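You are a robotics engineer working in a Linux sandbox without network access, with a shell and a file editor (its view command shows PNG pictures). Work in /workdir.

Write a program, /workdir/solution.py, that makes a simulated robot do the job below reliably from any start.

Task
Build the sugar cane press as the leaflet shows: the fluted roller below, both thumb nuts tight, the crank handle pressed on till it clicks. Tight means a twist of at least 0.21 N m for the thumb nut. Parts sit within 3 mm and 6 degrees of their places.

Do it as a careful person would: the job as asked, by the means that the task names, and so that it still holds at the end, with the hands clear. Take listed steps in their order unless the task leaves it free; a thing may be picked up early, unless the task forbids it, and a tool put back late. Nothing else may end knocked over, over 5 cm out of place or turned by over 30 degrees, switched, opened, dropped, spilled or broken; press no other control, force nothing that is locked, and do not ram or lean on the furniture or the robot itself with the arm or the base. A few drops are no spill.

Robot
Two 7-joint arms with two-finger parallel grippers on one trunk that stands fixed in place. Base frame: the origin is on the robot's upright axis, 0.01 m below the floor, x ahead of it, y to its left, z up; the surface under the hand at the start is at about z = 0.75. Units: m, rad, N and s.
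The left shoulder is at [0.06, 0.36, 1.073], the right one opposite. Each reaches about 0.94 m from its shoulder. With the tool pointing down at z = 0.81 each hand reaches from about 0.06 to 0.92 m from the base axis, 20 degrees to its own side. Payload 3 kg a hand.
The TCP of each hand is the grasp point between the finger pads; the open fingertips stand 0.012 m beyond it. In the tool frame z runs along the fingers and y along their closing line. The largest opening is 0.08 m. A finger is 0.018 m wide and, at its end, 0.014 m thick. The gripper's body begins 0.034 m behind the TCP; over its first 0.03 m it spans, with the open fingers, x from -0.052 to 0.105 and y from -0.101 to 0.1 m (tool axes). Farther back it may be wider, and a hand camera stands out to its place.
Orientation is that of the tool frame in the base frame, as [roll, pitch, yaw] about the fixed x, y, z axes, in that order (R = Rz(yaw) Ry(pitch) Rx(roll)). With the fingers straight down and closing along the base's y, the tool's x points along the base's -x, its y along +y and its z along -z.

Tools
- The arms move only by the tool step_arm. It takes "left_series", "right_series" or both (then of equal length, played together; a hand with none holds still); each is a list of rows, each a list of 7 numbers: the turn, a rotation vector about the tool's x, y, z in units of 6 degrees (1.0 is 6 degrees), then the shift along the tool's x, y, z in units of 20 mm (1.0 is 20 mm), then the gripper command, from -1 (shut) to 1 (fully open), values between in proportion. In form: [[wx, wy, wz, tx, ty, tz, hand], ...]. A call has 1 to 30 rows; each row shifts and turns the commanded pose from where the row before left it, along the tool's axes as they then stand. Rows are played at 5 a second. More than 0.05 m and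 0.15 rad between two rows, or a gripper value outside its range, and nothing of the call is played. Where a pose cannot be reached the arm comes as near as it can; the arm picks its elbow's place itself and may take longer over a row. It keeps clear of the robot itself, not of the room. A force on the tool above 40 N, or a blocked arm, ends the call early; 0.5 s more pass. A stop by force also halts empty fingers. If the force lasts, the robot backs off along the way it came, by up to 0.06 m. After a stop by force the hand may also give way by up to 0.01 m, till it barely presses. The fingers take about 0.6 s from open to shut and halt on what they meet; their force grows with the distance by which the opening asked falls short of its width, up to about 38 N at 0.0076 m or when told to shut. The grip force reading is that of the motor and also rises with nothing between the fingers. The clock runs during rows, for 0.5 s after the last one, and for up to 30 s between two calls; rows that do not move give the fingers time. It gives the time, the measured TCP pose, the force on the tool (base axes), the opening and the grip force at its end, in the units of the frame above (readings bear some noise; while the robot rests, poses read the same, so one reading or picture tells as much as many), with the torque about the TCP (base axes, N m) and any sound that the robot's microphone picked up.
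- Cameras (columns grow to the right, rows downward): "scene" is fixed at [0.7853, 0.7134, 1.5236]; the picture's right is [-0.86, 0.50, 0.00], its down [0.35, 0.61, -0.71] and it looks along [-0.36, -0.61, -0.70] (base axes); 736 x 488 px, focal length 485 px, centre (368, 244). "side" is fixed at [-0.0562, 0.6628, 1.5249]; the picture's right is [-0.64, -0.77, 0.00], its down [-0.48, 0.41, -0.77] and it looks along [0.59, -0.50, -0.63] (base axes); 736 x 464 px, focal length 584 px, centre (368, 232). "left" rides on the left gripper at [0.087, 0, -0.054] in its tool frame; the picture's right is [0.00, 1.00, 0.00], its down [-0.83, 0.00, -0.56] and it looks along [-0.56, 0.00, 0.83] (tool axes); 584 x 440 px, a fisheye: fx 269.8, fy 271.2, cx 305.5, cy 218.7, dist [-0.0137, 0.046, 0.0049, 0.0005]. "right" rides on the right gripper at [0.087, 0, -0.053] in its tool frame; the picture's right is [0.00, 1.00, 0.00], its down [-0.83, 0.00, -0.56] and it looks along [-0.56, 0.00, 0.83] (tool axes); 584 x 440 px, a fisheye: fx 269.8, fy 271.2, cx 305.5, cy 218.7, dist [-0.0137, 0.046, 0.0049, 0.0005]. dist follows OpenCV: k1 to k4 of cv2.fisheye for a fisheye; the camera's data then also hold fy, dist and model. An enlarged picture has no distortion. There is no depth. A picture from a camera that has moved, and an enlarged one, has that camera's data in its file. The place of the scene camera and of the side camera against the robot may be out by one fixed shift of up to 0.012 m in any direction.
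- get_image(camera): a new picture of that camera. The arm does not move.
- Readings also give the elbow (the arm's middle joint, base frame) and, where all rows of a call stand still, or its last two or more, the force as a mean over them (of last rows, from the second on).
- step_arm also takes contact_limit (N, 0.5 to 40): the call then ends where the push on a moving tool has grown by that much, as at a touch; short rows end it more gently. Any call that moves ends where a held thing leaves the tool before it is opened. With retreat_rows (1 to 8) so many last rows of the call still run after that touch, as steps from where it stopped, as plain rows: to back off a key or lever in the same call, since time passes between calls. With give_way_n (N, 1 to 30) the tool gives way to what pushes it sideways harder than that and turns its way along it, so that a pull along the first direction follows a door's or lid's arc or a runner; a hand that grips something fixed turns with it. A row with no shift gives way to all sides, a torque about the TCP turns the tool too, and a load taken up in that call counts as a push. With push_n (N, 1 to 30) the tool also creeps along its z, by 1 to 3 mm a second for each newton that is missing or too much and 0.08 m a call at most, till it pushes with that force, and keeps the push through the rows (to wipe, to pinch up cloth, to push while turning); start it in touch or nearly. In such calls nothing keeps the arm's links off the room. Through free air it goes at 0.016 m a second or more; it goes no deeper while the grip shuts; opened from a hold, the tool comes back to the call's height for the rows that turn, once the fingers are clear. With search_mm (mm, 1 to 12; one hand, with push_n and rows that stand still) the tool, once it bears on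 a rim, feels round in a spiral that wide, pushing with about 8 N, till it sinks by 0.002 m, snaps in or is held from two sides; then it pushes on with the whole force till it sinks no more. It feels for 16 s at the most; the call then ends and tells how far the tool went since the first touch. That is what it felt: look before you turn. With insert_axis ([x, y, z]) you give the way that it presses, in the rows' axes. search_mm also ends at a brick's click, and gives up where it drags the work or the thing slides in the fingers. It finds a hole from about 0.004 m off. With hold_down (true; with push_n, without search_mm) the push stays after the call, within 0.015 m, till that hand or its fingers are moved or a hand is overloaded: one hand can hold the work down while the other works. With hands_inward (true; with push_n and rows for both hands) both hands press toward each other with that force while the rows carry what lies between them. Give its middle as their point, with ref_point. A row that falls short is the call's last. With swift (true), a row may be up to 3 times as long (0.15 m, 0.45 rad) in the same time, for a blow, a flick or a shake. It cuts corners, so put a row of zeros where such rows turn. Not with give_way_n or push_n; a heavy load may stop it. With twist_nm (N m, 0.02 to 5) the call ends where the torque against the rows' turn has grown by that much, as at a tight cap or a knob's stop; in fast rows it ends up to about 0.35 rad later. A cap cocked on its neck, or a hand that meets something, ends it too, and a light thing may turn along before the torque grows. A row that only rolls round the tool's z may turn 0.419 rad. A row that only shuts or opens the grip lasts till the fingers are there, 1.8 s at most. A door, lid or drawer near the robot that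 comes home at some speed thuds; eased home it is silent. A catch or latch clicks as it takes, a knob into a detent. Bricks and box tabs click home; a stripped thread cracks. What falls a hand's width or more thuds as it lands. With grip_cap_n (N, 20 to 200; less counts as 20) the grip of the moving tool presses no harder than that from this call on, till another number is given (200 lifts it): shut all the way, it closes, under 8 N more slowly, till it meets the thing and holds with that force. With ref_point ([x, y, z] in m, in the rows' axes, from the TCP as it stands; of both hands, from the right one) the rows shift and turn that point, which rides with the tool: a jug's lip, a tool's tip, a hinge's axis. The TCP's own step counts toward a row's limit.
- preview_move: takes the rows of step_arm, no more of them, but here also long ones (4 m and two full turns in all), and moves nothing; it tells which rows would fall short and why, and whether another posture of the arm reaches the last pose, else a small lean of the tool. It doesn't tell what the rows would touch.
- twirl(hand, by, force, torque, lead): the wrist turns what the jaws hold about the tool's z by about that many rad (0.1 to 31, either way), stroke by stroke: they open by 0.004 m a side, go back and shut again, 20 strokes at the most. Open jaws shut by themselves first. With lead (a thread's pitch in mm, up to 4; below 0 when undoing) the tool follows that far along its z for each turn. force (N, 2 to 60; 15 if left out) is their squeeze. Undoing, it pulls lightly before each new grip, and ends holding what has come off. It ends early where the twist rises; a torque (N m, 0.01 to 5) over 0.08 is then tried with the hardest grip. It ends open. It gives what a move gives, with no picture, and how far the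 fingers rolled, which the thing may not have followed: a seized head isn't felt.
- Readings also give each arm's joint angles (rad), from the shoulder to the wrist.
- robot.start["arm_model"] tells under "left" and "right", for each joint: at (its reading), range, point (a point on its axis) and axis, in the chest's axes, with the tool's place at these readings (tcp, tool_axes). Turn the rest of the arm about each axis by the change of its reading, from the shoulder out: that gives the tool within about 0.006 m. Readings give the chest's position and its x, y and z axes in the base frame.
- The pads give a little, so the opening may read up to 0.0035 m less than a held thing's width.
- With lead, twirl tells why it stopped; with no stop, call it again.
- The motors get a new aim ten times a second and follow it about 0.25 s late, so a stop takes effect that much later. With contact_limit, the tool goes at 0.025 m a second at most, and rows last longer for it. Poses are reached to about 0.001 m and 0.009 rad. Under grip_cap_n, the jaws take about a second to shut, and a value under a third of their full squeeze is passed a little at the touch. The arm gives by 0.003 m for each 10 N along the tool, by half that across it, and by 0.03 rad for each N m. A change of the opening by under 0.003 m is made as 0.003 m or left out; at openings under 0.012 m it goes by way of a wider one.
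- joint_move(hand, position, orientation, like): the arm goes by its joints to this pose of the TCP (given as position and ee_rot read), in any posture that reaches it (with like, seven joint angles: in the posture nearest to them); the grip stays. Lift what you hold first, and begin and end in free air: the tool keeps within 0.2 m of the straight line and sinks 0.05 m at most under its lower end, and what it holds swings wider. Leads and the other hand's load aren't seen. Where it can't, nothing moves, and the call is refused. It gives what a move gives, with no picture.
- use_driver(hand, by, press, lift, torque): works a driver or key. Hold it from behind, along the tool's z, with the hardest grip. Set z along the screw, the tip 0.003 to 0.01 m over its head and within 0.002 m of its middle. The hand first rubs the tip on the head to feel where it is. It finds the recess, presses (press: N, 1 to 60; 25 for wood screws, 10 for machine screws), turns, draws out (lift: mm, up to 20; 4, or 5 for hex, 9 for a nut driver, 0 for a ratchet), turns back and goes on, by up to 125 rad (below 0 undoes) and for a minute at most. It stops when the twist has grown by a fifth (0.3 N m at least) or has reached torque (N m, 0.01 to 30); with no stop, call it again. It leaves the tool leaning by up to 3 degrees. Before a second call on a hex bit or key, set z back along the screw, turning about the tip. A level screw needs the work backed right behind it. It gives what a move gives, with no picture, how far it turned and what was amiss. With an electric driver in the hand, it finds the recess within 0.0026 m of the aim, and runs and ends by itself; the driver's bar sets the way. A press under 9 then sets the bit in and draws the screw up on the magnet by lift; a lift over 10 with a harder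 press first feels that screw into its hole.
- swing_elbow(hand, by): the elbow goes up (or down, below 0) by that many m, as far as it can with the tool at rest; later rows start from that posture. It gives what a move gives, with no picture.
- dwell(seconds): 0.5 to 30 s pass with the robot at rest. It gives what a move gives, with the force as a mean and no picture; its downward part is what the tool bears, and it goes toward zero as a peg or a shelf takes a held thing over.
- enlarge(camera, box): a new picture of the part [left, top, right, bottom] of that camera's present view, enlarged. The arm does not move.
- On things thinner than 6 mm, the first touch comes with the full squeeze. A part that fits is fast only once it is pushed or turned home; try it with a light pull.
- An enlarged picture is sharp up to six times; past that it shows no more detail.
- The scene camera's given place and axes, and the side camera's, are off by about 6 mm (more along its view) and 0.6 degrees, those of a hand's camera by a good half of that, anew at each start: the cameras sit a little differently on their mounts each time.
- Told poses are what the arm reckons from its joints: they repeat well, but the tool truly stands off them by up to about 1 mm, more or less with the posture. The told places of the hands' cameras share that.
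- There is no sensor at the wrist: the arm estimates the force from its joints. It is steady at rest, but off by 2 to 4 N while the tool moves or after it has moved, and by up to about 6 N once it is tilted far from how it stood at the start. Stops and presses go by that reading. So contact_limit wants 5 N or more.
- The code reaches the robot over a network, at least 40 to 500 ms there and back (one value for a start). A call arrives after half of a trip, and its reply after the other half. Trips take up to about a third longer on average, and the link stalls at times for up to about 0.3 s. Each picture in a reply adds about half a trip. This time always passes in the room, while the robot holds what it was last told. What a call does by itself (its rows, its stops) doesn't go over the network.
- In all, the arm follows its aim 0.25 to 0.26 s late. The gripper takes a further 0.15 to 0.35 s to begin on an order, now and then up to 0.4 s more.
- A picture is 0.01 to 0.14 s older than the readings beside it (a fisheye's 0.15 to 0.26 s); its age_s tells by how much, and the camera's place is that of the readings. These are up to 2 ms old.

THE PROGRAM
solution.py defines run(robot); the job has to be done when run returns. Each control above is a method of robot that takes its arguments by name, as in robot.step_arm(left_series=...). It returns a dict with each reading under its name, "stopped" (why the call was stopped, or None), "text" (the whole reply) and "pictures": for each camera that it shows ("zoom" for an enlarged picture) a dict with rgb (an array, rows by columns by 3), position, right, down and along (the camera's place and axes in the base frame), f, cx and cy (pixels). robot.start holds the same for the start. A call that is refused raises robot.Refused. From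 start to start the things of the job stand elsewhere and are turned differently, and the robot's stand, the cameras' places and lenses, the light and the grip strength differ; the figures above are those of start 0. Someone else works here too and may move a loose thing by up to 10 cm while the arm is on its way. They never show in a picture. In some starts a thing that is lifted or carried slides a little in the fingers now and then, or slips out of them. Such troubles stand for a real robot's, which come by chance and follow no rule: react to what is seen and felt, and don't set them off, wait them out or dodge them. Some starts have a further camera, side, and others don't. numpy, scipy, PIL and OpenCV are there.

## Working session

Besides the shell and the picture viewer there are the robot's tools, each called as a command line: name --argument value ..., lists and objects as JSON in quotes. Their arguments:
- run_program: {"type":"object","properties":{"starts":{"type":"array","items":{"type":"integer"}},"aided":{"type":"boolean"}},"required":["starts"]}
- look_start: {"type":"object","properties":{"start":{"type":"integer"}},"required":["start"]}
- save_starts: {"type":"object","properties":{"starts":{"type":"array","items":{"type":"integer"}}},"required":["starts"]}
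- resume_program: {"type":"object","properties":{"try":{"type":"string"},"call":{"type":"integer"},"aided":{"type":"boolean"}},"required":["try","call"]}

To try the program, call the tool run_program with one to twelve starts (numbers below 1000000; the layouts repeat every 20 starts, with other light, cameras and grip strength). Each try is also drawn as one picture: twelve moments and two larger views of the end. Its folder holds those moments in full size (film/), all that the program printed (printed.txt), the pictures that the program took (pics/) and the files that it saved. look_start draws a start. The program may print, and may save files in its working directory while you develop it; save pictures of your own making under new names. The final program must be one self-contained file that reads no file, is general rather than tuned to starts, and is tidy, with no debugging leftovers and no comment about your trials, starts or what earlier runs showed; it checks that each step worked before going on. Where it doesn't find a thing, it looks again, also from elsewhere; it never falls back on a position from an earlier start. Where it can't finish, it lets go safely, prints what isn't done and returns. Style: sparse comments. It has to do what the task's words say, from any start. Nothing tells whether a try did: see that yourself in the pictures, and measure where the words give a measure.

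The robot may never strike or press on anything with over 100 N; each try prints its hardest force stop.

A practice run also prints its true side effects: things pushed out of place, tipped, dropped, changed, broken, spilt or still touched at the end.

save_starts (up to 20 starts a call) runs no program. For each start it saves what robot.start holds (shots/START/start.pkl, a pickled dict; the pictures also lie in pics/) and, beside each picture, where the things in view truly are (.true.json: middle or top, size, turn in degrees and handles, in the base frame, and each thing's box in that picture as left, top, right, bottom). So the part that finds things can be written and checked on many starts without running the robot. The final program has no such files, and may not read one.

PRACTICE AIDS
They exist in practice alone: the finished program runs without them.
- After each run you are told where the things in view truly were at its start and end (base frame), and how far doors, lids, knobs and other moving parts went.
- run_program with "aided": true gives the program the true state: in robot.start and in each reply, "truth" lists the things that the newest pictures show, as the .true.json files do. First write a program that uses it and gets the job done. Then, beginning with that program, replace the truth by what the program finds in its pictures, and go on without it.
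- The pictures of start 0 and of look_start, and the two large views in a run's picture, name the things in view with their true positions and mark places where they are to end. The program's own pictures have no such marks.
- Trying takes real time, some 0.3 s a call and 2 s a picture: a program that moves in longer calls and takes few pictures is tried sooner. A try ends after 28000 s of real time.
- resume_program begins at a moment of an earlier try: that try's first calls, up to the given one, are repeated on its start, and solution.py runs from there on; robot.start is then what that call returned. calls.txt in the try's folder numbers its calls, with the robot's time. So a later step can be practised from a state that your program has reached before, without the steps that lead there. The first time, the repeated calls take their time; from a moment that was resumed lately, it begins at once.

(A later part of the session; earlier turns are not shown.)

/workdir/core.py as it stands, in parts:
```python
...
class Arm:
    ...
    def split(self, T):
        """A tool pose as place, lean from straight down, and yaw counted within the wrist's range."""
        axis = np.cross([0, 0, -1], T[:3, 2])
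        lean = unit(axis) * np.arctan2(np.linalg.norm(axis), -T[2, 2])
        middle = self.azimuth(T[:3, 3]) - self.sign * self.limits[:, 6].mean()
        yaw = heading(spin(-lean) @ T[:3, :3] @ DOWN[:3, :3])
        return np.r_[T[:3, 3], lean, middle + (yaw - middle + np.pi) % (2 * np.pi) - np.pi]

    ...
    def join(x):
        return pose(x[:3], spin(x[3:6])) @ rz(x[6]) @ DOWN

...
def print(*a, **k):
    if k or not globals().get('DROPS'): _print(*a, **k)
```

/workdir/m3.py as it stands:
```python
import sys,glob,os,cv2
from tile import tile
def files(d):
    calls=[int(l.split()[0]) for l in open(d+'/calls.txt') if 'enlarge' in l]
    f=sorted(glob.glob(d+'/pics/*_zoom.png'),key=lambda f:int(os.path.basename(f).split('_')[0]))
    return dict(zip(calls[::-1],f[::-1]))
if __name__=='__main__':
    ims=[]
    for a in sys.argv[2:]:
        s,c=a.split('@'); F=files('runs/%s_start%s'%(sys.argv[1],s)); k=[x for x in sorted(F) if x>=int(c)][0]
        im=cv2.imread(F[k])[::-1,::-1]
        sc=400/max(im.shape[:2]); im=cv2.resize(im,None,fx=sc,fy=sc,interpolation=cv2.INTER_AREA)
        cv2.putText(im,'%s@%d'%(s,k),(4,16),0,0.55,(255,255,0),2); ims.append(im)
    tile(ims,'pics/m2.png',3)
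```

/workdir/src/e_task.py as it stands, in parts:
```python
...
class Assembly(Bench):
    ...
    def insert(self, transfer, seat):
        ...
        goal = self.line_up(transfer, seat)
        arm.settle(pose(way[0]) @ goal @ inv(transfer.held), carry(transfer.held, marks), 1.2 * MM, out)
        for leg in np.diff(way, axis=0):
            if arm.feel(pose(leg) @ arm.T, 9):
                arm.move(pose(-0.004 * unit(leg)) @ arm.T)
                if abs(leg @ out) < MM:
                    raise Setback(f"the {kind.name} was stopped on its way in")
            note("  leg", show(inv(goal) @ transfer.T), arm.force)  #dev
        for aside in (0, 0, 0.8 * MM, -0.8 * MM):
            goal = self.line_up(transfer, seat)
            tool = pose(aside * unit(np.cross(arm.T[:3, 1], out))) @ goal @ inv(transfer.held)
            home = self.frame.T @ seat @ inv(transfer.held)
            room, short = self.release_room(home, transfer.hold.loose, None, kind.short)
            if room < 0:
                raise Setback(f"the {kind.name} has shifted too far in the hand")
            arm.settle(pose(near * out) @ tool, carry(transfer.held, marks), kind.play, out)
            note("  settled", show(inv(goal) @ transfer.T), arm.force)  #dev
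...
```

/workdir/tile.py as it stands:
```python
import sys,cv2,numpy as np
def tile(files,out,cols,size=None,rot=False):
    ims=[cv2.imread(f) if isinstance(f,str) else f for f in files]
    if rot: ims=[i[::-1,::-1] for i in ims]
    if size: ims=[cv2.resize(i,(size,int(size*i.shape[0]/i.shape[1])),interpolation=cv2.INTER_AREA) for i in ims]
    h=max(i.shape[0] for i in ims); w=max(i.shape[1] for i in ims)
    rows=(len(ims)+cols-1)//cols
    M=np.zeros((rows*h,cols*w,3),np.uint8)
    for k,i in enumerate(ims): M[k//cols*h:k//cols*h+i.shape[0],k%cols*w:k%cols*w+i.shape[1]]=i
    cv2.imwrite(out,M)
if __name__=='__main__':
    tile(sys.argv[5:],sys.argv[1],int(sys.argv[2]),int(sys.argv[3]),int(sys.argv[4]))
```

run_program --starts '[202,204,206,208,195,216,199,185]'

```text
start 202: the program ran to its end; ended at 160 s after 84 calls; force stops 0; side effects: none; picture: runs/056_start202/film.png
truly, at the start (base frame, m): juice pan middle [0.366, 0.317, 0.754], turned -178.0 degrees; fluted roller middle [0.548, -0.32, 0.772], turned 149.0 degrees; smooth roller middle [0.631, -0.339, 0.772], turned 152.0 degrees; tall block middle [0.33, -0.142, 0.767], turned -152.0 degrees; short block middle [0.312, 0.197, 0.752], turned -113.0 degrees; tall block middle [0.558, 0.046, 0.767], turned -125.0 degrees; short block middle [0.462, 0.067, 0.752], turned -12.0 degrees; top bridge middle [0.439, 0.154, 0.753], turned 22.0 degrees; feed plate middle [0.57, 0.231, 0.796], turned -101.0 degrees; thumb nut middle [0.614, -0.084, 0.75], turned -37.0 degrees; thumb nut middle [0.347, -0.038, 0.75], turned -59.0 degrees; crank handle middle [0.395, -0.334, 0.752], turned -16.0 degrees; plate rest middle [0.57, 0.231, 0.752], turned -101.0 degrees;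 roller rest middle [0.593, -0.322, 0.747], turned -115.0 degrees; cane press leaflet middle [0.807, -0.041, 0.873], turned -84.0 degrees
truly, at the end (base frame, m): juice pan middle [0.488, -0.1, 0.762], turned 95.0 degrees; fluted roller middle [0.548, -0.32, 0.772], turned 149.0 degrees; smooth roller middle [0.631, -0.339, 0.772], turned 152.0 degrees; tall block middle [0.33, -0.142, 0.767], turned -152.0 degrees; short block middle [0.312, 0.197, 0.752], turned -113.0 degrees; tall block middle [0.558, 0.046, 0.767], turned -125.0 degrees; short block middle [0.462, 0.067, 0.752], turned -12.0 degrees; top bridge middle [0.439, 0.154, 0.753], turned 22.0 degrees; feed plate middle [0.57, 0.231, 0.796], turned -101.0 degrees; thumb nut middle [0.614, -0.084, 0.75], turned -37.0 degrees; thumb nut middle [0.347, -0.038, 0.75], turned -59.0 degrees; crank handle middle [0.395, -0.334, 0.752], turned -16.0 degrees

start 204: the program ran to its end; ended at 164 s after 87 calls; force stops 0; side effects: none; picture: runs/056_start204/film.png
truly, at the start (base frame, m): juice pan middle [0.37, 0.241, 0.762], turned 83.0 degrees; fluted roller middle [0.495, -0.385, 0.78], turned 172.0 degrees; smooth roller middle [0.579, -0.369, 0.78], turned 175.0 degrees; tall block middle [0.516, 0.17, 0.775], turned -94.0 degrees; short block middle [0.271, 0.001, 0.76], turned 56.0 degrees; tall block middle [0.386, -0.024, 0.775], turned -36.0 degrees; short block middle [0.338, -0.155, 0.76], turned -133.0 degrees; top bridge middle [0.457, 0.062, 0.761], turned 11.0 degrees; feed plate middle [0.501, 0.25, 0.804], turned -66.0 degrees; thumb nut middle [0.617, -0.258, 0.758], turned -167.0 degrees; thumb nut middle [0.387, -0.282, 0.758], turned 81.0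 degrees; crank handle middle [0.398, -0.403, 0.76], turned -4.0 degrees; plate rest middle [0.501, 0.25, 0.76], turned -66.0 degrees; roller rest middle [0.537, -0.368, 0.755], turned -92.0 degrees; cane press leaflet middle [0.799, -0.215, 0.881], turned -86.0 degrees
truly, at the end (base frame, m): juice pan middle [0.492, -0.131, 0.77], turned 91.0 degrees; fluted roller middle [0.495, -0.385, 0.78], turned 172.0 degrees; smooth roller middle [0.579, -0.369, 0.78], turned 175.0 degrees; tall block middle [0.516, 0.17, 0.775], turned -94.0 degrees; short block middle [0.271, 0.001, 0.76], turned 56.0 degrees; tall block middle [0.386, -0.024, 0.775], turned -36.0 degrees; short block middle [0.338, -0.155, 0.76], turned -133.0 degrees; top bridge middle [0.457, 0.062, 0.761], turned 11.0 degrees; feed plate middle [0.501, 0.25, 0.804], turned -66.0 degrees; thumb nut middle [0.617, -0.258, 0.758], turned -167.0 degrees; thumb nut middle [0.387, -0.282, 0.758], turned 81.0 degrees; crank handle middle [0.398, -0.403, 0.76], turned -4.0 degrees

start 206: the program ran to its end; ended at 150 s after 84 calls; force stops 0; side effects: none; picture: runs/056_start206/film.png
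truly, at the start (base frame, m): juice pan middle [0.392, 0.21, 0.759], turned -106.0 degrees; fluted roller middle [0.397, -0.353, 0.777], turned 170.0 degrees; smooth roller middle [0.482, -0.341, 0.777], turned 173.0 degrees; tall block middle [0.621, -0.222, 0.771], turned -163.0 degrees; short block middle [0.327, 0.33, 0.757], turned -54.0 degrees; tall block middle [0.29, -0.159, 0.771], turned -105.0 degrees; short block middle [0.331, 0.004, 0.757], turned 173.0 degrees; top bridge middle [0.595, 0.039, 0.758], turned -62.0 degrees; feed plate middle [0.653, 0.265, 0.801], turned -104.0 degrees; thumb nut middle [0.605, -0.301, 0.755], turned -135.0 degrees; thumb nut middle [0.436, -0.499, 0.755], turned -77.0 degrees; crank handle middle [0.272, -0.442, 0.757], turned -7.0 degrees; plate rest middle [0.653, 0.265, 0.757], turned -104.0 degrees; cane press leaflet middle [0.786, -0.151, 0.878], turned -90.0 degrees; roller rest middle [0.44, -0.339, 0.752], turned -94.0 degrees
truly, at the end (base frame, m): juice pan middle [0.47, -0.104, 0.767], turned -92.0 degrees; fluted roller middle [0.397, -0.353, 0.777], turned 170.0 degrees; smooth roller middle [0.482, -0.341, 0.777], turned 173.0 degrees; tall block middle [0.621, -0.222, 0.771], turned -163.0 degrees; short block middle [0.327, 0.33, 0.757], turned -54.0 degrees; tall block middle [0.29, -0.159, 0.771], turned -105.0 degrees; short block middle [0.331, 0.004, 0.757], turned 173.0 degrees; top bridge middle [0.595, 0.039, 0.758], turned -62.0 degrees; feed plate middle [0.653, 0.265, 0.801], turned -104.0 degrees; thumb nut middle [0.605, -0.301, 0.755], turned -135.0 degrees; thumb nut middle [0.436, -0.499, 0.755], turned -77.0 degrees; crank handle middle [0.272, -0.442, 0.757], turned -7.0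 degrees

start 208: the program ran to its end; ended at 166 s after 81 calls; force stops 0; side effects: none; picture: runs/056_start208/film.png
truly, at the start (base frame, m): juice pan middle [0.409, -0.016, 0.76], turned -31.0 degrees; fluted roller middle [0.595, -0.415, 0.778], turned -159.0 degrees; smooth roller middle [0.662, -0.361, 0.778], turned -156.0 degrees; tall block middle [0.438, 0.3, 0.773], turned 88.0 degrees; short block middle [0.76, 0.089, 0.758], turned 178.0 degrees; tall block middle [0.437, 0.168, 0.773], turned 175.0 degrees; short block middle [0.706, 0.27, 0.758], turned 48.0 degrees; top bridge middle [0.592, 0.119, 0.759], turned 18.0 degrees; feed plate middle [0.566, 0.272, 0.802], turned -91.0 degrees; thumb nut middle [0.598, -0.223, 0.756], turned -39.0 degrees; thumb nut middle [0.407, -0.451, 0.756], turned 5.0 degrees; crank handle middle [0.421, -0.338, 0.758], turned 31.0 degrees; roller rest middle [0.624, -0.38, 0.753], turned -63.0 degrees; plate rest middle [0.566, 0.272, 0.758], turned -91.0 degrees; cane press leaflet middle [0.913, -0.134, 0.879], turned -86.0 degrees
truly, at the end (base frame, m): juice pan middle [0.59, -0.112, 0.768], turned -88.0 degrees; fluted roller middle [0.595, -0.415, 0.778], turned -159.0 degrees; smooth roller middle [0.662, -0.361, 0.778], turned -156.0 degrees; tall block middle [0.438, 0.3, 0.773], turned 88.0 degrees; short block middle [0.76, 0.089, 0.758], turned 178.0 degrees; tall block middle [0.437, 0.168, 0.773], turned 175.0 degrees; short block middle [0.706, 0.27, 0.758], turned 48.0 degrees; top bridge middle [0.592, 0.119, 0.759], turned 18.0 degrees; feed plate middle [0.566, 0.272, 0.802], turned -91.0 degrees; thumb nut middle [0.598, -0.223, 0.756], turned -39.0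 degrees; thumb nut middle [0.407, -0.451, 0.756], turned 5.0 degrees; crank handle middle [0.421, -0.338, 0.758], turned 31.0 degrees

start 195: the program ran to its end; ended at 157 s after 85 calls; force stops 0; side effects: none; picture: runs/056_start195/film.png
truly, at the start (base frame, m): juice pan middle [0.706, 0.112, 0.749], turned -51.0 degrees; fluted roller middle [0.395, -0.41, 0.767], turned 176.0 degrees; smooth roller middle [0.478, -0.389, 0.767], turned 179.0 degrees; tall block middle [0.521, 0.003, 0.762], turned 85.0 degrees; short block middle [0.3, -0.242, 0.747], turned 51.0 degrees; tall block middle [0.349, -0.037, 0.762], turned 74.0 degrees; short block middle [0.4, 0.018, 0.747], turned 64.0 degrees; top bridge middle [0.435, 0.082, 0.748], turned -1.0 degrees; feed plate middle [0.42, 0.225, 0.791], turned -119.0 degrees; thumb nut middle [0.453, -0.038, 0.745], turned 169.0 degrees; thumb nut middle [0.6, -0.299, 0.745], turned 153.0 degrees; crank handle middle [0.29, -0.372, 0.747], turned 0.0 degrees; plate rest middle [0.42, 0.225, 0.747], turned -119.0 degrees; cane press leaflet middle [0.768, -0.215, 0.868], turned -94.0 degrees; roller rest middle [0.436, -0.391, 0.742], turned -88.0 degrees
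truly, at the end (base frame, m): juice pan middle [0.461, -0.171, 0.757], turned -94.0 degrees; fluted roller middle [0.395, -0.41, 0.767], turned 176.0 degrees; smooth roller middle [0.478, -0.389, 0.767], turned 179.0 degrees; tall block middle [0.521, 0.003, 0.762], turned 85.0 degrees; short block middle [0.3, -0.242, 0.747], turned 51.0 degrees; tall block middle [0.349, -0.037, 0.762], turned 74.0 degrees; short block middle [0.4, 0.018, 0.747], turned 64.0 degrees; top bridge middle [0.435, 0.082, 0.748], turned -1.0 degrees; feed plate middle [0.42, 0.225, 0.791], turned -119.0 degrees; thumb nut middle [0.453, -0.038, 0.745], turned 169.0 degrees; thumb nut middle [0.6, -0.299, 0.745], turned 153.0 degrees; crank handle middle [0.29, -0.372, 0.747], turned 0.0 degrees

start 216: the program ran to its end; ended at 173 s after 84 calls; force stops 0; side effects: none; picture: runs/056_start216/film.png
truly, at the start (base frame, m): juice pan middle [0.631, 0.268, 0.75], turned -23.0 degrees; fluted roller middle [0.789, -0.462, 0.768], turned -171.0 degrees; smooth roller middle [0.866, -0.424, 0.768], turned -168.0 degrees; tall block middle [0.546, -0.054, 0.762], turned 15.0 degrees; short block middle [0.575, 0.129, 0.748], turned -25.0 degrees; tall block middle [0.867, -0.124, 0.762], turned 85.0 degrees; short block middle [0.581, -0.292, 0.748], turned -73.0 degrees; top bridge middle [0.851, 0.038, 0.749], turned -22.0 degrees; feed plate middle [0.683, 0.117, 0.792], turned -77.0 degrees; thumb nut middle [0.549, -0.172, 0.746], turned 45.0 degrees; thumb nut middle [0.515, -0.392, 0.746], turned 106.0 degrees; crank handle middle [0.601, -0.415, 0.748], turned -19.0 degrees; plate rest middle [0.683, 0.117, 0.748], turned -77.0 degrees;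 roller rest middle [0.825, -0.434, 0.743], turned -75.0 degrees
truly, at the end (base frame, m): juice pan middle [0.725, -0.164, 0.758], turned -89.0 degrees; fluted roller middle [0.789, -0.462, 0.768], turned -171.0 degrees; smooth roller middle [0.866, -0.424, 0.768], turned -168.0 degrees; tall block middle [0.546, -0.054, 0.762], turned 15.0 degrees; short block middle [0.575, 0.129, 0.748], turned -25.0 degrees; tall block middle [0.867, -0.124, 0.762], turned 85.0 degrees; short block middle [0.581, -0.292, 0.748], turned -73.0 degrees; top bridge middle [0.851, 0.038, 0.749], turned -22.0 degrees; feed plate middle [0.683, 0.117, 0.792], turned -77.0 degrees; thumb nut middle [0.549, -0.172, 0.746], turned 45.0 degrees; thumb nut middle [0.515, -0.392, 0.746], turned 106.0 degrees; crank handle middle [0.601, -0.415, 0.748], turned -19.0 degrees

start 199: the program ran to its end; ended at 206 s after 101 calls; force stops 0; side effects: none; picture: runs/056_start199/film.png
truly, at the start (base frame, m): juice pan middle [0.43, 0.269, 0.752], turned -102.0 degrees; fluted roller middle [0.452, -0.403, 0.77], turned -176.0 degrees; smooth roller middle [0.531, -0.37, 0.77], turned -172.0 degrees; tall block middle [0.309, -0.056, 0.765], turned -86.0 degrees; short block middle [0.32, 0.091, 0.75], turned -67.0 degrees; tall block middle [0.363, 0.004, 0.765], turned -3.0 degrees; short block middle [0.323, -0.229, 0.75], turned 95.0 degrees; top bridge middle [0.475, 0.093, 0.751], turned 106.0 degrees; feed plate middle [0.582, 0.168, 0.794], turned -105.0 degrees; thumb nut middle [0.313, -0.28, 0.748], turned 139.0 degrees; thumb nut middle [0.615, -0.286, 0.748], turned -12.0 degrees; crank handle middle [0.347, -0.457, 0.75], turned 8.0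 degrees; roller rest middle [0.49, -0.378, 0.745], turned -79.0 degrees; cane press leaflet middle [0.77, -0.072, 0.871], turned -92.0 degrees; plate rest middle [0.582, 0.168, 0.75], turned -105.0 degrees
truly, at the end (base frame, m): juice pan middle [0.482, -0.113, 0.76], turned -89.0 degrees; fluted roller middle [0.452, -0.403, 0.77], turned -176.0 degrees; smooth roller middle [0.531, -0.37, 0.77], turned -172.0 degrees; tall block middle [0.309, -0.056, 0.765], turned -86.0 degrees; short block middle [0.32, 0.091, 0.75], turned -67.0 degrees; tall block middle [0.363, 0.004, 0.765], turned -3.0 degrees; short block middle [0.323, -0.229, 0.75], turned 95.0 degrees; top bridge middle [0.475, 0.093, 0.751], turned 106.0 degrees; feed plate middle [0.582, 0.168, 0.794], turned -105.0 degrees; thumb nut middle [0.313, -0.28, 0.748], turned 139.0 degrees; thumb nut middle [0.615, -0.286, 0.748], turned -12.0 degrees; crank handle middle [0.347, -0.457, 0.75], turned 8.0 degrees

start 185: the program ran to its end; ended at 149 s after 81 calls; force stops 0; side effects: none; picture: runs/056_start185/film.png
truly, at the start (base frame, m): juice pan middle [0.477, 0.406, 0.759], turned -147.0 degrees; fluted roller middle [0.452, -0.3, 0.776], turned 175.0 degrees; smooth roller middle [0.535, -0.281, 0.776], turned 178.0 degrees; tall block middle [0.377, 0.202, 0.771], turned -32.0 degrees; short block middle [0.617, 0.033, 0.756], turned 8.0 degrees; tall block middle [0.477, 0.099, 0.771], turned 156.0 degrees; short block middle [0.555, 0.206, 0.756], turned 135.0 degrees; top bridge middle [0.366, -0.064, 0.758], turned 89.0 degrees; feed plate middle [0.672, 0.336, 0.801], turned -53.0 degrees; thumb nut middle [0.35, -0.264, 0.755], turned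 22.0 degrees; thumb nut middle [0.599, -0.37, 0.755], turned 119.0 degrees; crank handle middle [0.319, -0.394, 0.757], turned 1.0 degrees; plate rest middle [0.672, 0.336, 0.757], turned -53.0 degrees; roller rest middle [0.493, -0.282, 0.751], turned -89.0 degrees
truly, at the end (base frame, m): juice pan middle [0.5, -0.05, 0.767], turned 87.0 degrees; fluted roller middle [0.452, -0.3, 0.776], turned 175.0 degrees; smooth roller middle [0.535, -0.281, 0.776], turned 178.0 degrees; tall block middle [0.377, 0.202, 0.771], turned -32.0 degrees; short block middle [0.617, 0.033, 0.756], turned 8.0 degrees; tall block middle [0.477, 0.099, 0.771], turned 156.0 degrees; short block middle [0.555, 0.206, 0.756], turned 135.0 degrees; top bridge middle [0.366, -0.064, 0.758], turned 89.0 degrees; feed plate middle [0.672, 0.336, 0.801], turned -53.0 degrees; thumb nut middle [0.35, -0.264, 0.755], turned 22.0 degrees; thumb nut middle [0.599, -0.37, 0.755], turned 119.0 degrees; crank handle middle [0.319, -0.394, 0.757], turned 1.0 degrees
```

```bash
cd /workdir && cp solution_v10.py solution.py; for d in runs/056_*; do echo "== ${d: -3}"; awk '/STEP 0/{f=1} f' $d/log.txt | grep -v "sighted\|gripped\|STEP\|DONE" | cut -c6-130 | tr -s ' '; done
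```

```text
== 185
 plan left cost 0.90 width 0.003 [503. 346. 767. 0. 0. 0. 33.] [435. -34. 775. -0. 0. 0. -93.]
 drawer 42.05099044740199
 carry 35 [45, 45, 45, 97, 98, 98, 98, 98, 98, 145, 145, 71]
 in hand 0.92 0.93 0.93 [-0.49 -0.17 -0.83 0.17 -0.3 0.05] 
 frame 0.69 [ 0.36 -0.59 0.43 0. -0.01 -0.02]
 leg [ 0. -1.1 41.1 -0.2 0.3 0.1] [-1.1 -0.7 -2.1]
 leg [-0.5 -0.6 12.6 -0.2 0.3 0.1] [ 0.4 -0.9 -3.6]
 in hand 0.86 0.85 0.85 [ 0.03 -0.17 0.11 -0.09 0.04 0. ] 
 frame 0.92 [-0. -0.36 -0.33 -0.07 -0.02 -0.04]
 settled [ 0.3 0.4 14.2 0.1 0.2 0.1] [ 0.8 0. -3.9]
 lowered [ 0.9 -0.6 0.4 -0.3 -0.1 0.1] [ 0. 0.4 -0.7] wanted 0
 seated 0.97 [ 0.9 -0.2 0. -0.1 -0.1 -0.2] high 0.97 [ 0.7 0.2 0.8 -0.2 0.4 -0.3]
== 195
 plan left cost 0.38 width 0.003 [650. 81. 758. 0. 0. 0. -51.] [ 398. -156. 766. -0. 0. 0. -93.]
 drawer 24.0
 carry 35 [46, 46, 55, 99, 99, 99, 99, 99, 99, 146, 146, 59]
 in hand 0.94 0.94 0.94 [-0.51 -0.21 0.58 0.09 -0.44 -0.13] 
 frame 0.88 [-0.27 -0.02 -0.26 -0. 0. 0.01]
 leg [ 0.5 0.2 24.6 0.2 0.1 0.2] [-0.8 0.9 -0.6]
 leg [-0.3 -0.4 14.7 0.1 0.1 0.2] [ 0.8 -0.1 0.9]
 in hand 0.86 0.85 0.85 [-0.75 0.3 0.28 0.11 -0.35 -0.21] 
 frame 0.91 [-0.37 -0.08 -0.19 -0.04 -0.01 -0.03]
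 settled [-0.3 -0.2 13.4 -0.1 0. -0.1] [ 1.2 -0.5 -1.4]
 lowered [ 0.5 -0.4 -0.2 -0.5 -0.1 -0.2] [-1.2 -0.1 5. ] wanted 0
 seated 0.96 [ 0.5 0.8 0. -0.1 -0. -0.4] high 0.73 [ 0.3 2.3 2.5 -0.3 0.3 -0.6]
== 199
 plan right cost 0.84 width 0.003 [366. 271. 761. 0. 0. 0. 78.] [ 419. -126. 769. 0. 0. 0. 91.]
 drawer 69.89510840177535
 carry 30 [46, 46, 54, 62, 72, 100, 100, 144, 146, 100]
 in hand 0.94 0.94 0.94 [ 0.54 -0.01 -0.25 -0.04 -0.06 0.58] 
 frame 0.59 [ 0.52 -1.72 -0.23 -0.01 -0. 0.03]
 leg [ 0.2 1.1 70.4 -0.1 0.1 -0.1] [-0.8 -1.7 -2.8]
 leg [ 0.5 0.4 14.1 -0.1 0.1 -0.1] [ 0.4 -1.1 -3.4]
 in hand 0.8 0.8 0.8 [ 0.2 0.15 -0.34 0.03 -0.13 0.05] 
 frame 0.77 [ 0.06 -0.91 -0.57 0.01 -0.02 -0.07]
 settled [ 0.2 0.1 14.4 0.1 -0.3 0. ] [-0.5 -0.8 -2.2]
 lowered [ 0.4 0.4 0.7 0.1 -0.3 0. ] [-1.1 -0.9 -2.2] wanted 0
 seated 0.98 [-0.6 0.6 -0. 0. 0.1 0.2] high 0.65 [ 0.3 -1.1 2.7 0.1 -0. 0.1]
== 202
 plan right cost 0.79 width 0.003 [381. 254. 763. 0. 0. 0. 183.] [ 425. -117. 771. 0. 0. 0. 95.]
 drawer 69.26271057128905
 carry 36 [45, 68, 68, 68, 68, 68, 64, 66, 66, 97, 99, 99]
 in hand 0.89 0.89 0.89 [-0.46 0.26 -0.34 0.09 -0.06 -0.12] 
 frame 0.73 [ 0. 0.45 0.31 -0.02 0. 0.05]
 leg [-0.4 -0.2 68.9 0.2 -0.2 -0.1] [ 1.2 -0.3 -0.8]
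 leg [-0.2 -0.3 15.3 0.2 -0.3 -0.1] [0.5 0.4 0.1]
 in hand 0.87 0.86 0.92 [ 0.29 -0.32 -0.02 -0.16 0.16 0.13] 
 frame 0.86 [ 0.33 0.25 0.12 0.09 -0.02 -0.04]
 settled [-0.1 -0.1 13.4 -0.2 0.3 0. ] [ 1.1 0.5 -0.4]
 lowered [ 0.3 0.2 -0.2 -0.1 0.1 0. ] [1.6 0. 0.6] wanted 0
 seated 0.95 [ 0.3 0.4 -0. 0. 0. 0.3] high 0.82 [ 0.4 -0.5 1.6 0. 0. 0.2]
== 204
 plan right cost 0.78 width 0.003 [305. 236. 771. 0. -0. 0. 83.] [ 428. -144. 778. 0. 0. 0. 91.]
 drawer 39.51230382919311
 carry 29 [46, 46, 46, 54, 72, 99, 99, 99, 99, 70]
 in hand 0.88 0.87 0.87 [-0.29 0.48 -0.36 0.01 0.32 0.29] 
 frame 0.81 [ 0.06 0.39 -0.02 -0.01 -0. 0.02]
 leg [-0.2 0.1 39.8 0.3 -0.2 0. ] [ 0.7 0. -1.6]
 leg [ 0.3 0.2 14.5 0.3 -0.2 0. ] [2.5 0.7 0.4]
 in hand 0.92 0.92 0.92 [ 0.6 0.3 -0.3 -0.19 -0.1 0.1 ] 
 frame 0.84 [-0.47 0.57 0.11 0.09 -0.02 0.04]
 settled [-0.2 -0.2 14. -0. -0.1 0.1] [ 2.6 1.9 -1.8]
 lowered [-0.2 -0. 0.3 0. -0.1 0.1] [1.5 0.9 0.6] wanted 0
 seated 0.98 [-0.1 0.1 -0. 0. 0. 0.4] high 0.86 [-0.1 -0.7 1.3 0. -0.2 0.3]
== 206
 plan right cost 0.81 width 0.003 [327. 215. 766. 0. 0. 0. 74.] [ 405. -114. 775. 0. -0. 0. 88.]
 drawer 68.47560515999793
 carry 25 [45, 45, 45, 45, 69, 145, 145, 145, 97]
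 in hand 0.93 0.93 0.93 [-0.79 0.27 -0.36 0.05 -0.03 -0.32] 
 frame 0.79 [ 0.09 0.13 0.21 -0.01 0.01 0.01]
 leg [-0.6 0. 68.9 -0. 0. -0.3] [ 0.9 0.2 -3.2]
 leg [-0.7 0.2 14.7 0.1 -0.1 -0.2] [-1. -0.8 -1.5]
 in hand 0.88 0.88 0.88 [ 0.51 0.1 0.44 -0.15 -0.07 0.04] 
 frame 0.9 [-0.1 0.16 -0.73 0.08 -0.02 0.01]
 settled [ 0.3 -0.3 14.6 -0.1 -0.1 0.2] [-1.7 0. -2.2]
 lowered [ 1.1 0.4 0.5 -0.1 -0.1 0.2] [-0.2 -0.3 -1.3] wanted 0
 seated 0.96 [ 0.2 -0.2 -0. 0. 0. -0.1] high 0.86 [ 0.4 -0.8 1.1 -0.3 -0.3 -0.3]
== 208
 plan left cost 0.55 width 0.003 [367. -65. 768. 0. 0. 0. -31.] [ 526. -102. 777. -0. -0. -0. -88.]
 drawer 24.0
 carry 12 [46, 54, 59, 59]
 in hand 0.94 0.95 0.95 [-1.16 -0.12 0.34 -0.05 -0.32 0.41] 
 frame 0.73 [-0.58 0.16 -1.07 -0.01 -0. 0.04]
 leg [ 0.3 -0.2 23.7 -0.1 0.2 0. ] [-0.9 0.6 -2.4]
 leg [-0.1 -0.5 13.9 -0.1 0.2 0. ] [-0.5 -0.1 0.4]
 in hand 0.84 0.84 0.84 [-0.27 -0.11 0.01 -0.08 -0. -0.26] 
 frame 0.88 [-0.06 -0.1 -0.05 -0.05 -0.03 0. ]
 settled [-0.4 -0.2 13.8 0.4 0.2 -0.1] [-1.1 1.4 -1.3]
 lowered [ 0.5 -0.8 -0.2 -0.2 -0. -0. ] [-1.1 -0.1 5.1] wanted 0
 seated 0.74 [-0.4 -0.1 0. -0.1 -0.1 -0.3] high 0.95 [ 0.3 0.2 0.8 -0.1 0. -0.3]
== 216
 plan left cost 0.51 width 0.003 [596. 213. 758. 0. 0. 0. -23.] [ 659. -155. 766. -0. -0. -0. -88.]
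 drawer 36.30838280916213
 carry 29 [45, 69, 151, 151, 151, 99, 99, 143, 145, 65]
 in hand 0.92 0.92 0.92 [ 0.04 -0.05 -0.22 -0.17 -0.2 -0.5 ] 
 frame 0.83 [ 0.57 -0.09 -0.22 0. 0. -0.01]
 leg [-1. -0.9 35.8 0.2 0. 0.1] [-2. 1. -1.8]
 leg [-0.9 -0.7 14.3 0.2 -0.1 0.1] [-1.5 0.9 -2.3]
 in hand 0.83 0.84 0.84 [-0.16 -0.11 0.21 0.16 -0.13 -0.14] 
 frame 0.9 [ 0.25 0.19 -0.22 -0.07 -0.05 0.01]
 settled [ 0.3 -0.3 13.6 -0.1 0.2 0. ] [-1.4 -0.1 -1.4]
 lowered [ 1. -0.5 -0.1 -0.4 0. -0.1] [-2.3 0.7 2. ] wanted 0
 seated 0.95 [ 0.7 0.5 0. -0.1 -0. -0.4] high 0.94 [ 0.5 0.7 0.6 -0.2 0.2 -0.5]
SHORT left hand out of reach, approached as far as the arm can: row 4 (row 4: the arm is stretched; short by 0.011 m and 0.0 
 missed [ -2.7 1.6 -51.3 0. -0.07 -0. ] [-1.4 0. -0.7] [ 0.56 1.11 0.54 0.47 -0.48 1.62 -0.75] time_s: 168
```

```bash
cd /workdir && awk '{printf "%s:%s:%s ", $1,$2,substr($4,1,4)}' runs/051_start326/calls.txt | fold -w 200 | sed -n 17,25p; awk '/STEP 0/{exit} {print}' runs/056_start199/log.txt | cut -c1-120
```

```text
step 226:418.3:enla 227:418.7:prev 228:422.9:step 229:423.1:enla 230:436.5:prev 231:443.3:step 232:444.5:step 233:444.7:enla 234:447.2:step 235:447.4:enla 236:449.4:step 237:450.8:step 238:453.4:step 
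239:455.1:step 240:455.6:prev 241:461.9:step 242:462.0:enla 243:462.2:enla 244:464.1:step 245:466.1:step 246:466.3:enla 247:466.5:enla 248:468.4:step 249:470.0:step 250:471.5:step 251:473.1:step 252:4
74.7:step 253:474.8:enla 254:477.6:step 255:481.8:join 256:482.1:prev 257:487.6:step 258:487.7:enla 259:490.5:step 260:490.6:enla 261:493.0:step 262:493.4:prev 263:496.5:step 264:496.6:enla 265:496.9:
prev 266:500.4:step 267:500.5:enla 268:500.9:prev 269:505.1:step 270:505.3:enla 271:520.7:prev 272:524.4:step 273:524.5:enla 274:524.9:prev 275:528.4:step 276:528.5:enla 277:528.9:prev 278:533.1:step 
279:533.3:enla 280:545.5:step 281:547.4:join 282:547.6:prev 283:553.4:step 284:553.5:enla 285:556.3:step 286:556.4:enla 287:558.2:step 288:559.6:step 289:562.5:step 290:564.1:step 291:564.7:prev 292:5
70.9:step 293:571.0:enla 294:571.2:enla 295:573.1:step 296:574.4:step 297:574.5:enla 298:574.7:enla 299:576.6:step 300:578.0:step 301:579.5:step 302:582.2:step 303:583.6:step 304:585.3:step 305:586.8:
step 306:587.0:enla 307:590.0:prev 308:596.5:step 309:596.7:enla 310:599.4:step 311:599.5:enla 312:601.5:step 313:603.0:step 314:605.8:step 315:607.4:step 316:608.1:prev 317:614.8:step 318:615.6:step 
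319:615.8:enla 320:616.0:enla 321:617.6:step 322:617.7:enla 323:617.9:enla 324:619.7:step 325:621.1:step 326:622.6:step 327:624.2:step 328:625.5:step 329:626.6:step 330:626.7:enla 331:626.9:enla 332:6
28.7:step 333:630.0:step 334:631.0:step 335:631.2:enla 336:631.4:enla 337:633.1:step 338:634.5:step 339:635.5:step 340:635.7:enla 341:635.9:enla 342:637.6:step 343:639.1:step 344:640.5:step 345:642.0:
  16 calibrated right [ 482.3 -112.3  739.5    0.1    0.1    0.7] [-1.88 -0.76  4.62  2.25 -2.43  1.  ]
  41 calibrated left [ 482.3 -113.4  738.9   -0.     0.1    0.6] [ 1.32 -1.76 -1.21  4.86 -6.59  5.68]
  53   found juice pan [-47.6 383.5   0.1   0.   -0.  167.2] 0.96
  53   found top bridge [ -4.9 206.    0.2  -0.    0.   15.3] 0.92
  53   found thumb nut [ 131.1 -172.     0.1   -0.     0.    -0.7] 0.86
  53   found fluted roller [ -36.8 -270.2   30.7    0.     0.    10.3] 0.83
  53   found smooth roller [  46.9 -255.5   30.8    0.     0.     9.8] 0.76
  53   found crank handle [-167.7 -309.8   11.9    0.     0.     7.9] 0.76
  53   found feed plate [102.3 280.3   6.1   0.2   0.1 164.6] 0.74
  53   found tall block [-118.8  118.9    0.8    0.     0.    86.5] 0.71
  53   found thumb nut [-172.3 -161.9   -0.1   -0.     0.   -10.5] 0.63
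  53   found short block [-160.7  205.8    0.2   -0.     0.    21.8] 0.59
  53   found tall block [-173.2   61.6    0.2    0.     0.     3.2] 0.55
  53   found short block [-161.5 -111.1   -0.6    0.    -0.     3.8] 0.53
  53   gone short block 0.52
  53   guess short block 0.6 [-161.6 -113.4    2.2   -2.9    1.1    3.9]
```

```bash
cd /workdir && python3 m3.py 051 326@311 326@319 326@322 326@330 326@335 326@340; awk '{printf "%s:%s:%s ", $1,$2,substr($4,1,4)}' runs/051_start326/calls.txt | fold -w 200 | sed -n '14,16p;26,28p'
```

```text
step 186:337.5:step 187:337.7:enla 188:337.9:enla 189:339.7:step 190:341.8:step 191:341.9:enla 192:342.1:enla 193:344.0:step 194:345.4:step 195:347.3:step 196:348.7:step 197:350.3:step 198:351.9:step 
199:352.0:enla 200:353.9:prev 201:358.0:step 202:358.1:enla 203:360.7:step 204:360.8:enla 205:362.8:step 206:364.2:step 207:366.9:step 208:368.5:step 209:369.1:prev 210:372.7:step 211:374.7:step 212:3
75.1:prev 213:378.5:step 214:378.6:enla 215:379.0:prev 216:382.5:step 217:382.6:enla 218:383.0:prev 219:387.2:step 220:387.4:enla 221:410.8:prev 222:414.2:step 223:414.4:enla 224:414.7:prev 225:418.2:
step 346:643.6:step 347:645.0:step 348:646.7:step 349:648.2:step 350:648.4:enla 351:648.7:prev 352:653.2:step 353:654.2:step 354:654.4:enla 355:655.9:step 356:658.0:step 357:719.5:twir 358:723.3:step 
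359:784.8:twir 360:788.6:step 361:837.1:twir 362:838.9:step 363:840.0:twir 364:841.0:step 365:854.2:twir 366:855.9:step 367:856.9:step 368:857.0:enla 369:858.5:prev 370:863.1:step 371:863.2:enla 372:8
65.7:step 373:865.9:enla 374:867.6:step 375:869.1:step 376:871.9:step 377:873.9:step 378:874.6:prev 379:881.3:step 380:883.3:step 381:883.5:enla 382:883.7:enla 383:885.4:step 384:886.7:step 385:886.8:
```

View /workdir/pics/m2.png

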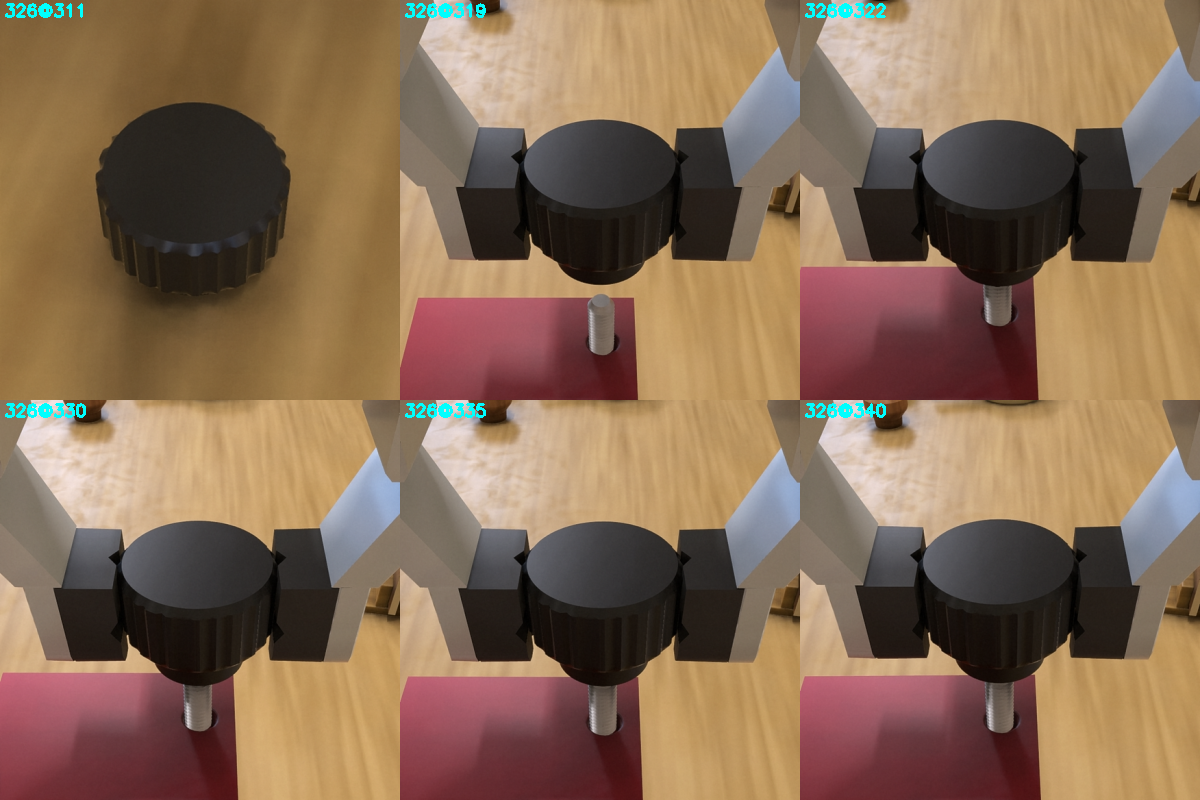

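```bash
cd /workdir && python3 - <<'E'
import glob,collections
c=collections.Counter(); ex=[]
for f in sorted(glob.glob('runs/03[1-7]*/log.txt')):
    k=None; seq=[]
    for l in open(f):
        w=l.split()
        if w[1:2]==['STEP']: k=w[3][:5]
        if w[1:2]==['carry']: seq=[]
        if w[1:2] in (['settled'],['lowered']): seq.append(l.strip())
        if w[1:2]==['seated'] and seq:
            n=sum('settled' in s for s in seq); c[k,n]+=1
            if n>1 and k=='thumb': ex.append((f,seq))
            if k=='thumb': c['gap',round(float(seq[-1].split('[')[1].split()[2]))]+=1
            seq=[]
print(sorted(c.items()))
for f,s in ex[:4]: print(f); print('\n'.join(s))
E
```

```text
[(('feed', 1), 42), (('flute', 1), 46), (('gap', 5), 15), (('gap', 6), 51), (('gap', 7), 22), (('juice', 1), 49), (('short', 1), 95), (('smoot', 1), 46), (('tall', 1), 98), (('thumb', 1), 78), (('thumb', 2), 6), (('thumb', 4), 4), (('top', 1), 46)]
runs/031_start142/log.txt
534   settled [ 0.1 -0.1 19.4  0.   0.1 -0.2] [-1.   0.2  1. ]
535   lowered [ 0.3 -0.1 15.   0.   0.1 -0.2] [-1.7  0.3  2. ] wanted 1
539   settled [ 0.3 -0.1 18.4 -0.1  0.1  0.1] [-0.9  0.   1.2]
540   lowered [ 0.1 -0.1 14.7 -0.2  0.1  0.1] [-0.9 -0.1  1.3] wanted 0
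546   settled [ 0.2  0.5 19.5 -0.3  0.1  0.2] [-1.  -0.6  0.4]
547   lowered [ 0.1  0.2 15.1 -0.3  0.1  0.2] [-0.4 -0.2  1.1] wanted 0
552   settled [-0.2 -1.  19.   0.1  0.1 -0.2] [-0.6  0.1  0.2]
553   lowered [-0.  -1.1  6.9  0.1  0.1 -0.3] [-1.7  1.2  2.2] wanted 0
runs/032_start163/log.txt
675   settled [ 0.1 -0.3 19.4  0.3 -0.  -0.2] [0.3 0.  0.5]
676   lowered [ 0.5  0.4 12.8  0.3 -0.  -0.2] [-0.6  0.3 -0.4] wanted 0
679   settled [ 0.1 -0.2 18.2 -0.1 -0.1 -0.2] [-0.6  0.9 -0.3]
680   lowered [ 0.   0.8  5.2 -0.1 -0.1 -0.2] [0.3 0.8 0.3] wanted 1
runs/032_start179/log.txt
876   settled [ 0.3  0.1 18.5  0.1 -0.1 -0.3] [0.  0.8 1.9]
877   lowered [-0.  -0.1 13.8  0.1 -0.1 -0.3] [-0.6  0.7  1.6] wanted 0
883   settled [-0.1  0.2 18.7 -0.2 -0.1  0.2] [-0.2  1.2  1.3]
884   lowered [ 0.2 -1.1  6.9 -0.2 -0.1  0.2] [0.3 0.2 3.6] wanted 0
runs/035_start189/log.txt
293   settled [ 0.1  0.2 18.9 -1.2 -0.3 -0. ] [-1.1  0.3  0.4]
294   lowered [-0.   0.  13.3 -1.2 -0.2 -0. ] [-0.2  0.5 -0.6] wanted 0
297   settled [ 0.2  0.2 19.2 -1.9 -0.3 -0. ] [0.8 0.4 1.2]
298   lowered [ 0.1 -0.4  6.7 -1.9 -0.3 -0. ] [-0.7  0.8  0. ] wanted 0
```

```bash
cd /workdir && cat > t44.py <<'E'
import glob,sys,numpy as np
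np.set_printoptions(precision=2,suppress=True,linewidth=200)
rows=[]
V=lambda l:np.array(l.split('[')[1].split(']')[0].split(),float)
for f in sorted(glob.glob('runs/%s*/log.txt'%sys.argv[1])):
    k=None; seq=[]
    for l in open(f):
        w=l.split()
        if w[1:2]==['STEP']: k=w[3][:5]
        if w[1:2]==['plan']: hand=w[2]
        if w[1:2]==['carry']: seq=[]
        if w[1:2]==['settled']: s=V(l)
        if w[1:2]==['lowered'] and k=='thumb':
            v=V(l); rows.append((len(seq),hand=='left',*s[:2],*v[:3])); seq.append(1)
R=np.array(rows); ok=R[:,6]<9
print('ok',R[ok,4:6].mean(0),R[ok,4:6].std(0),'drift',(R[ok,4:6]-R[ok,2:4]).mean(0))
for h in (0,1): m=ok&(R[:,1]==h); print(h,m.sum(),R[m,4:6].mean(0),(~ok&(R[:,1]==h)&(R[:,0]==0)).sum())
print(R[~ok|(R[:,0]>0)])
E
python3 t44.py "03[1-7]"
```

```text
ok [-0.02  0.11] [0.19 0.5 ] drift [0.01 0.17]
0 87 [-0.02  0.11] 10
1 1 [0.2 0. ] 0
[[ 0.   0.   0.1 -0.1  0.3 -0.1 15. ]
 [ 1.   0.   0.3 -0.1  0.1 -0.1 14.7]
 [ 2.   0.   0.2  0.5  0.1  0.2 15.1]
 [ 3.   0.  -0.2 -1.  -0.  -1.1  6.9]
 [ 0.   0.   0.1 -0.3  0.5  0.4 12.8]
 [ 1.   0.   0.1 -0.2  0.   0.8  5.2]
 [ 0.   0.   0.3  0.1 -0.  -0.1 13.8]
 [ 1.   0.  -0.1  0.2  0.2 -1.1  6.9]
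 [ 0.   0.   0.1  0.2 -0.   0.  13.3]
 [ 1.   0.   0.2  0.2  0.1 -0.4  6.7]
 [ 0.   0.   0.2  0.1  0.3  0.  14.3]
 [ 1.   0.   0.3 -0.1 -0.  -0.6  6.6]
 [ 0.   0.   0.2  0.3  0.3  0.3 15.3]
 [ 1.   0.  -0.   0.3  0.3  0.2 15.3]
 [ 2.   0.  -0.   0.5  0.4 -0.2 15. ]
 [ 3.   0.  -0.1 -0.5 -0.  -0.5  6.4]
 [ 0.   0.   0.2 -0.   0.5 -0.1 13.9]
 [ 1.   0.   0.  -0.2 -0.1 -0.6  7.1]
 [ 0.   0.  -0.3 -0.2 -0.2 -0.2 16.8]
 [ 1.   0.   0.1  0.1  0.  -0.1 14.4]
 [ 2.   0.  -0.2  0.7 -0.1  0.8 13.4]
 [ 3.   0.   0.1 -0.7  0.  -1.3  7.4]
 [ 0.   0.   0.1 -0.3  0.5 -1.5 13. ]
 [ 1.   0.  -0.  -0.2  0.1 -1.1  6.2]
 [ 0.   0.   0.4 -0.1  0.5 -0.2 14.1]
 [ 1.   0.  -0.3  0.1 -0.2 -0.1 14.1]
 [ 2.   0.   0.1  0.7 -0.1  0.7 15.2]
 [ 3.   0.  -0.3 -0.8  0.1 -0.6  6.7]]
```

```bash
cd /workdir && sed -i 's/for aside in (0, 0, 0.8 \* MM, -0.8 \* MM):/for aside in (0, 0, -0.8 * MM, 0.8 * MM):/' src/e_task.py && DROPS='{0:(-9,4)}' python3 mk.py 1 && cp -r src src_v11
```

```text
(no output)
```

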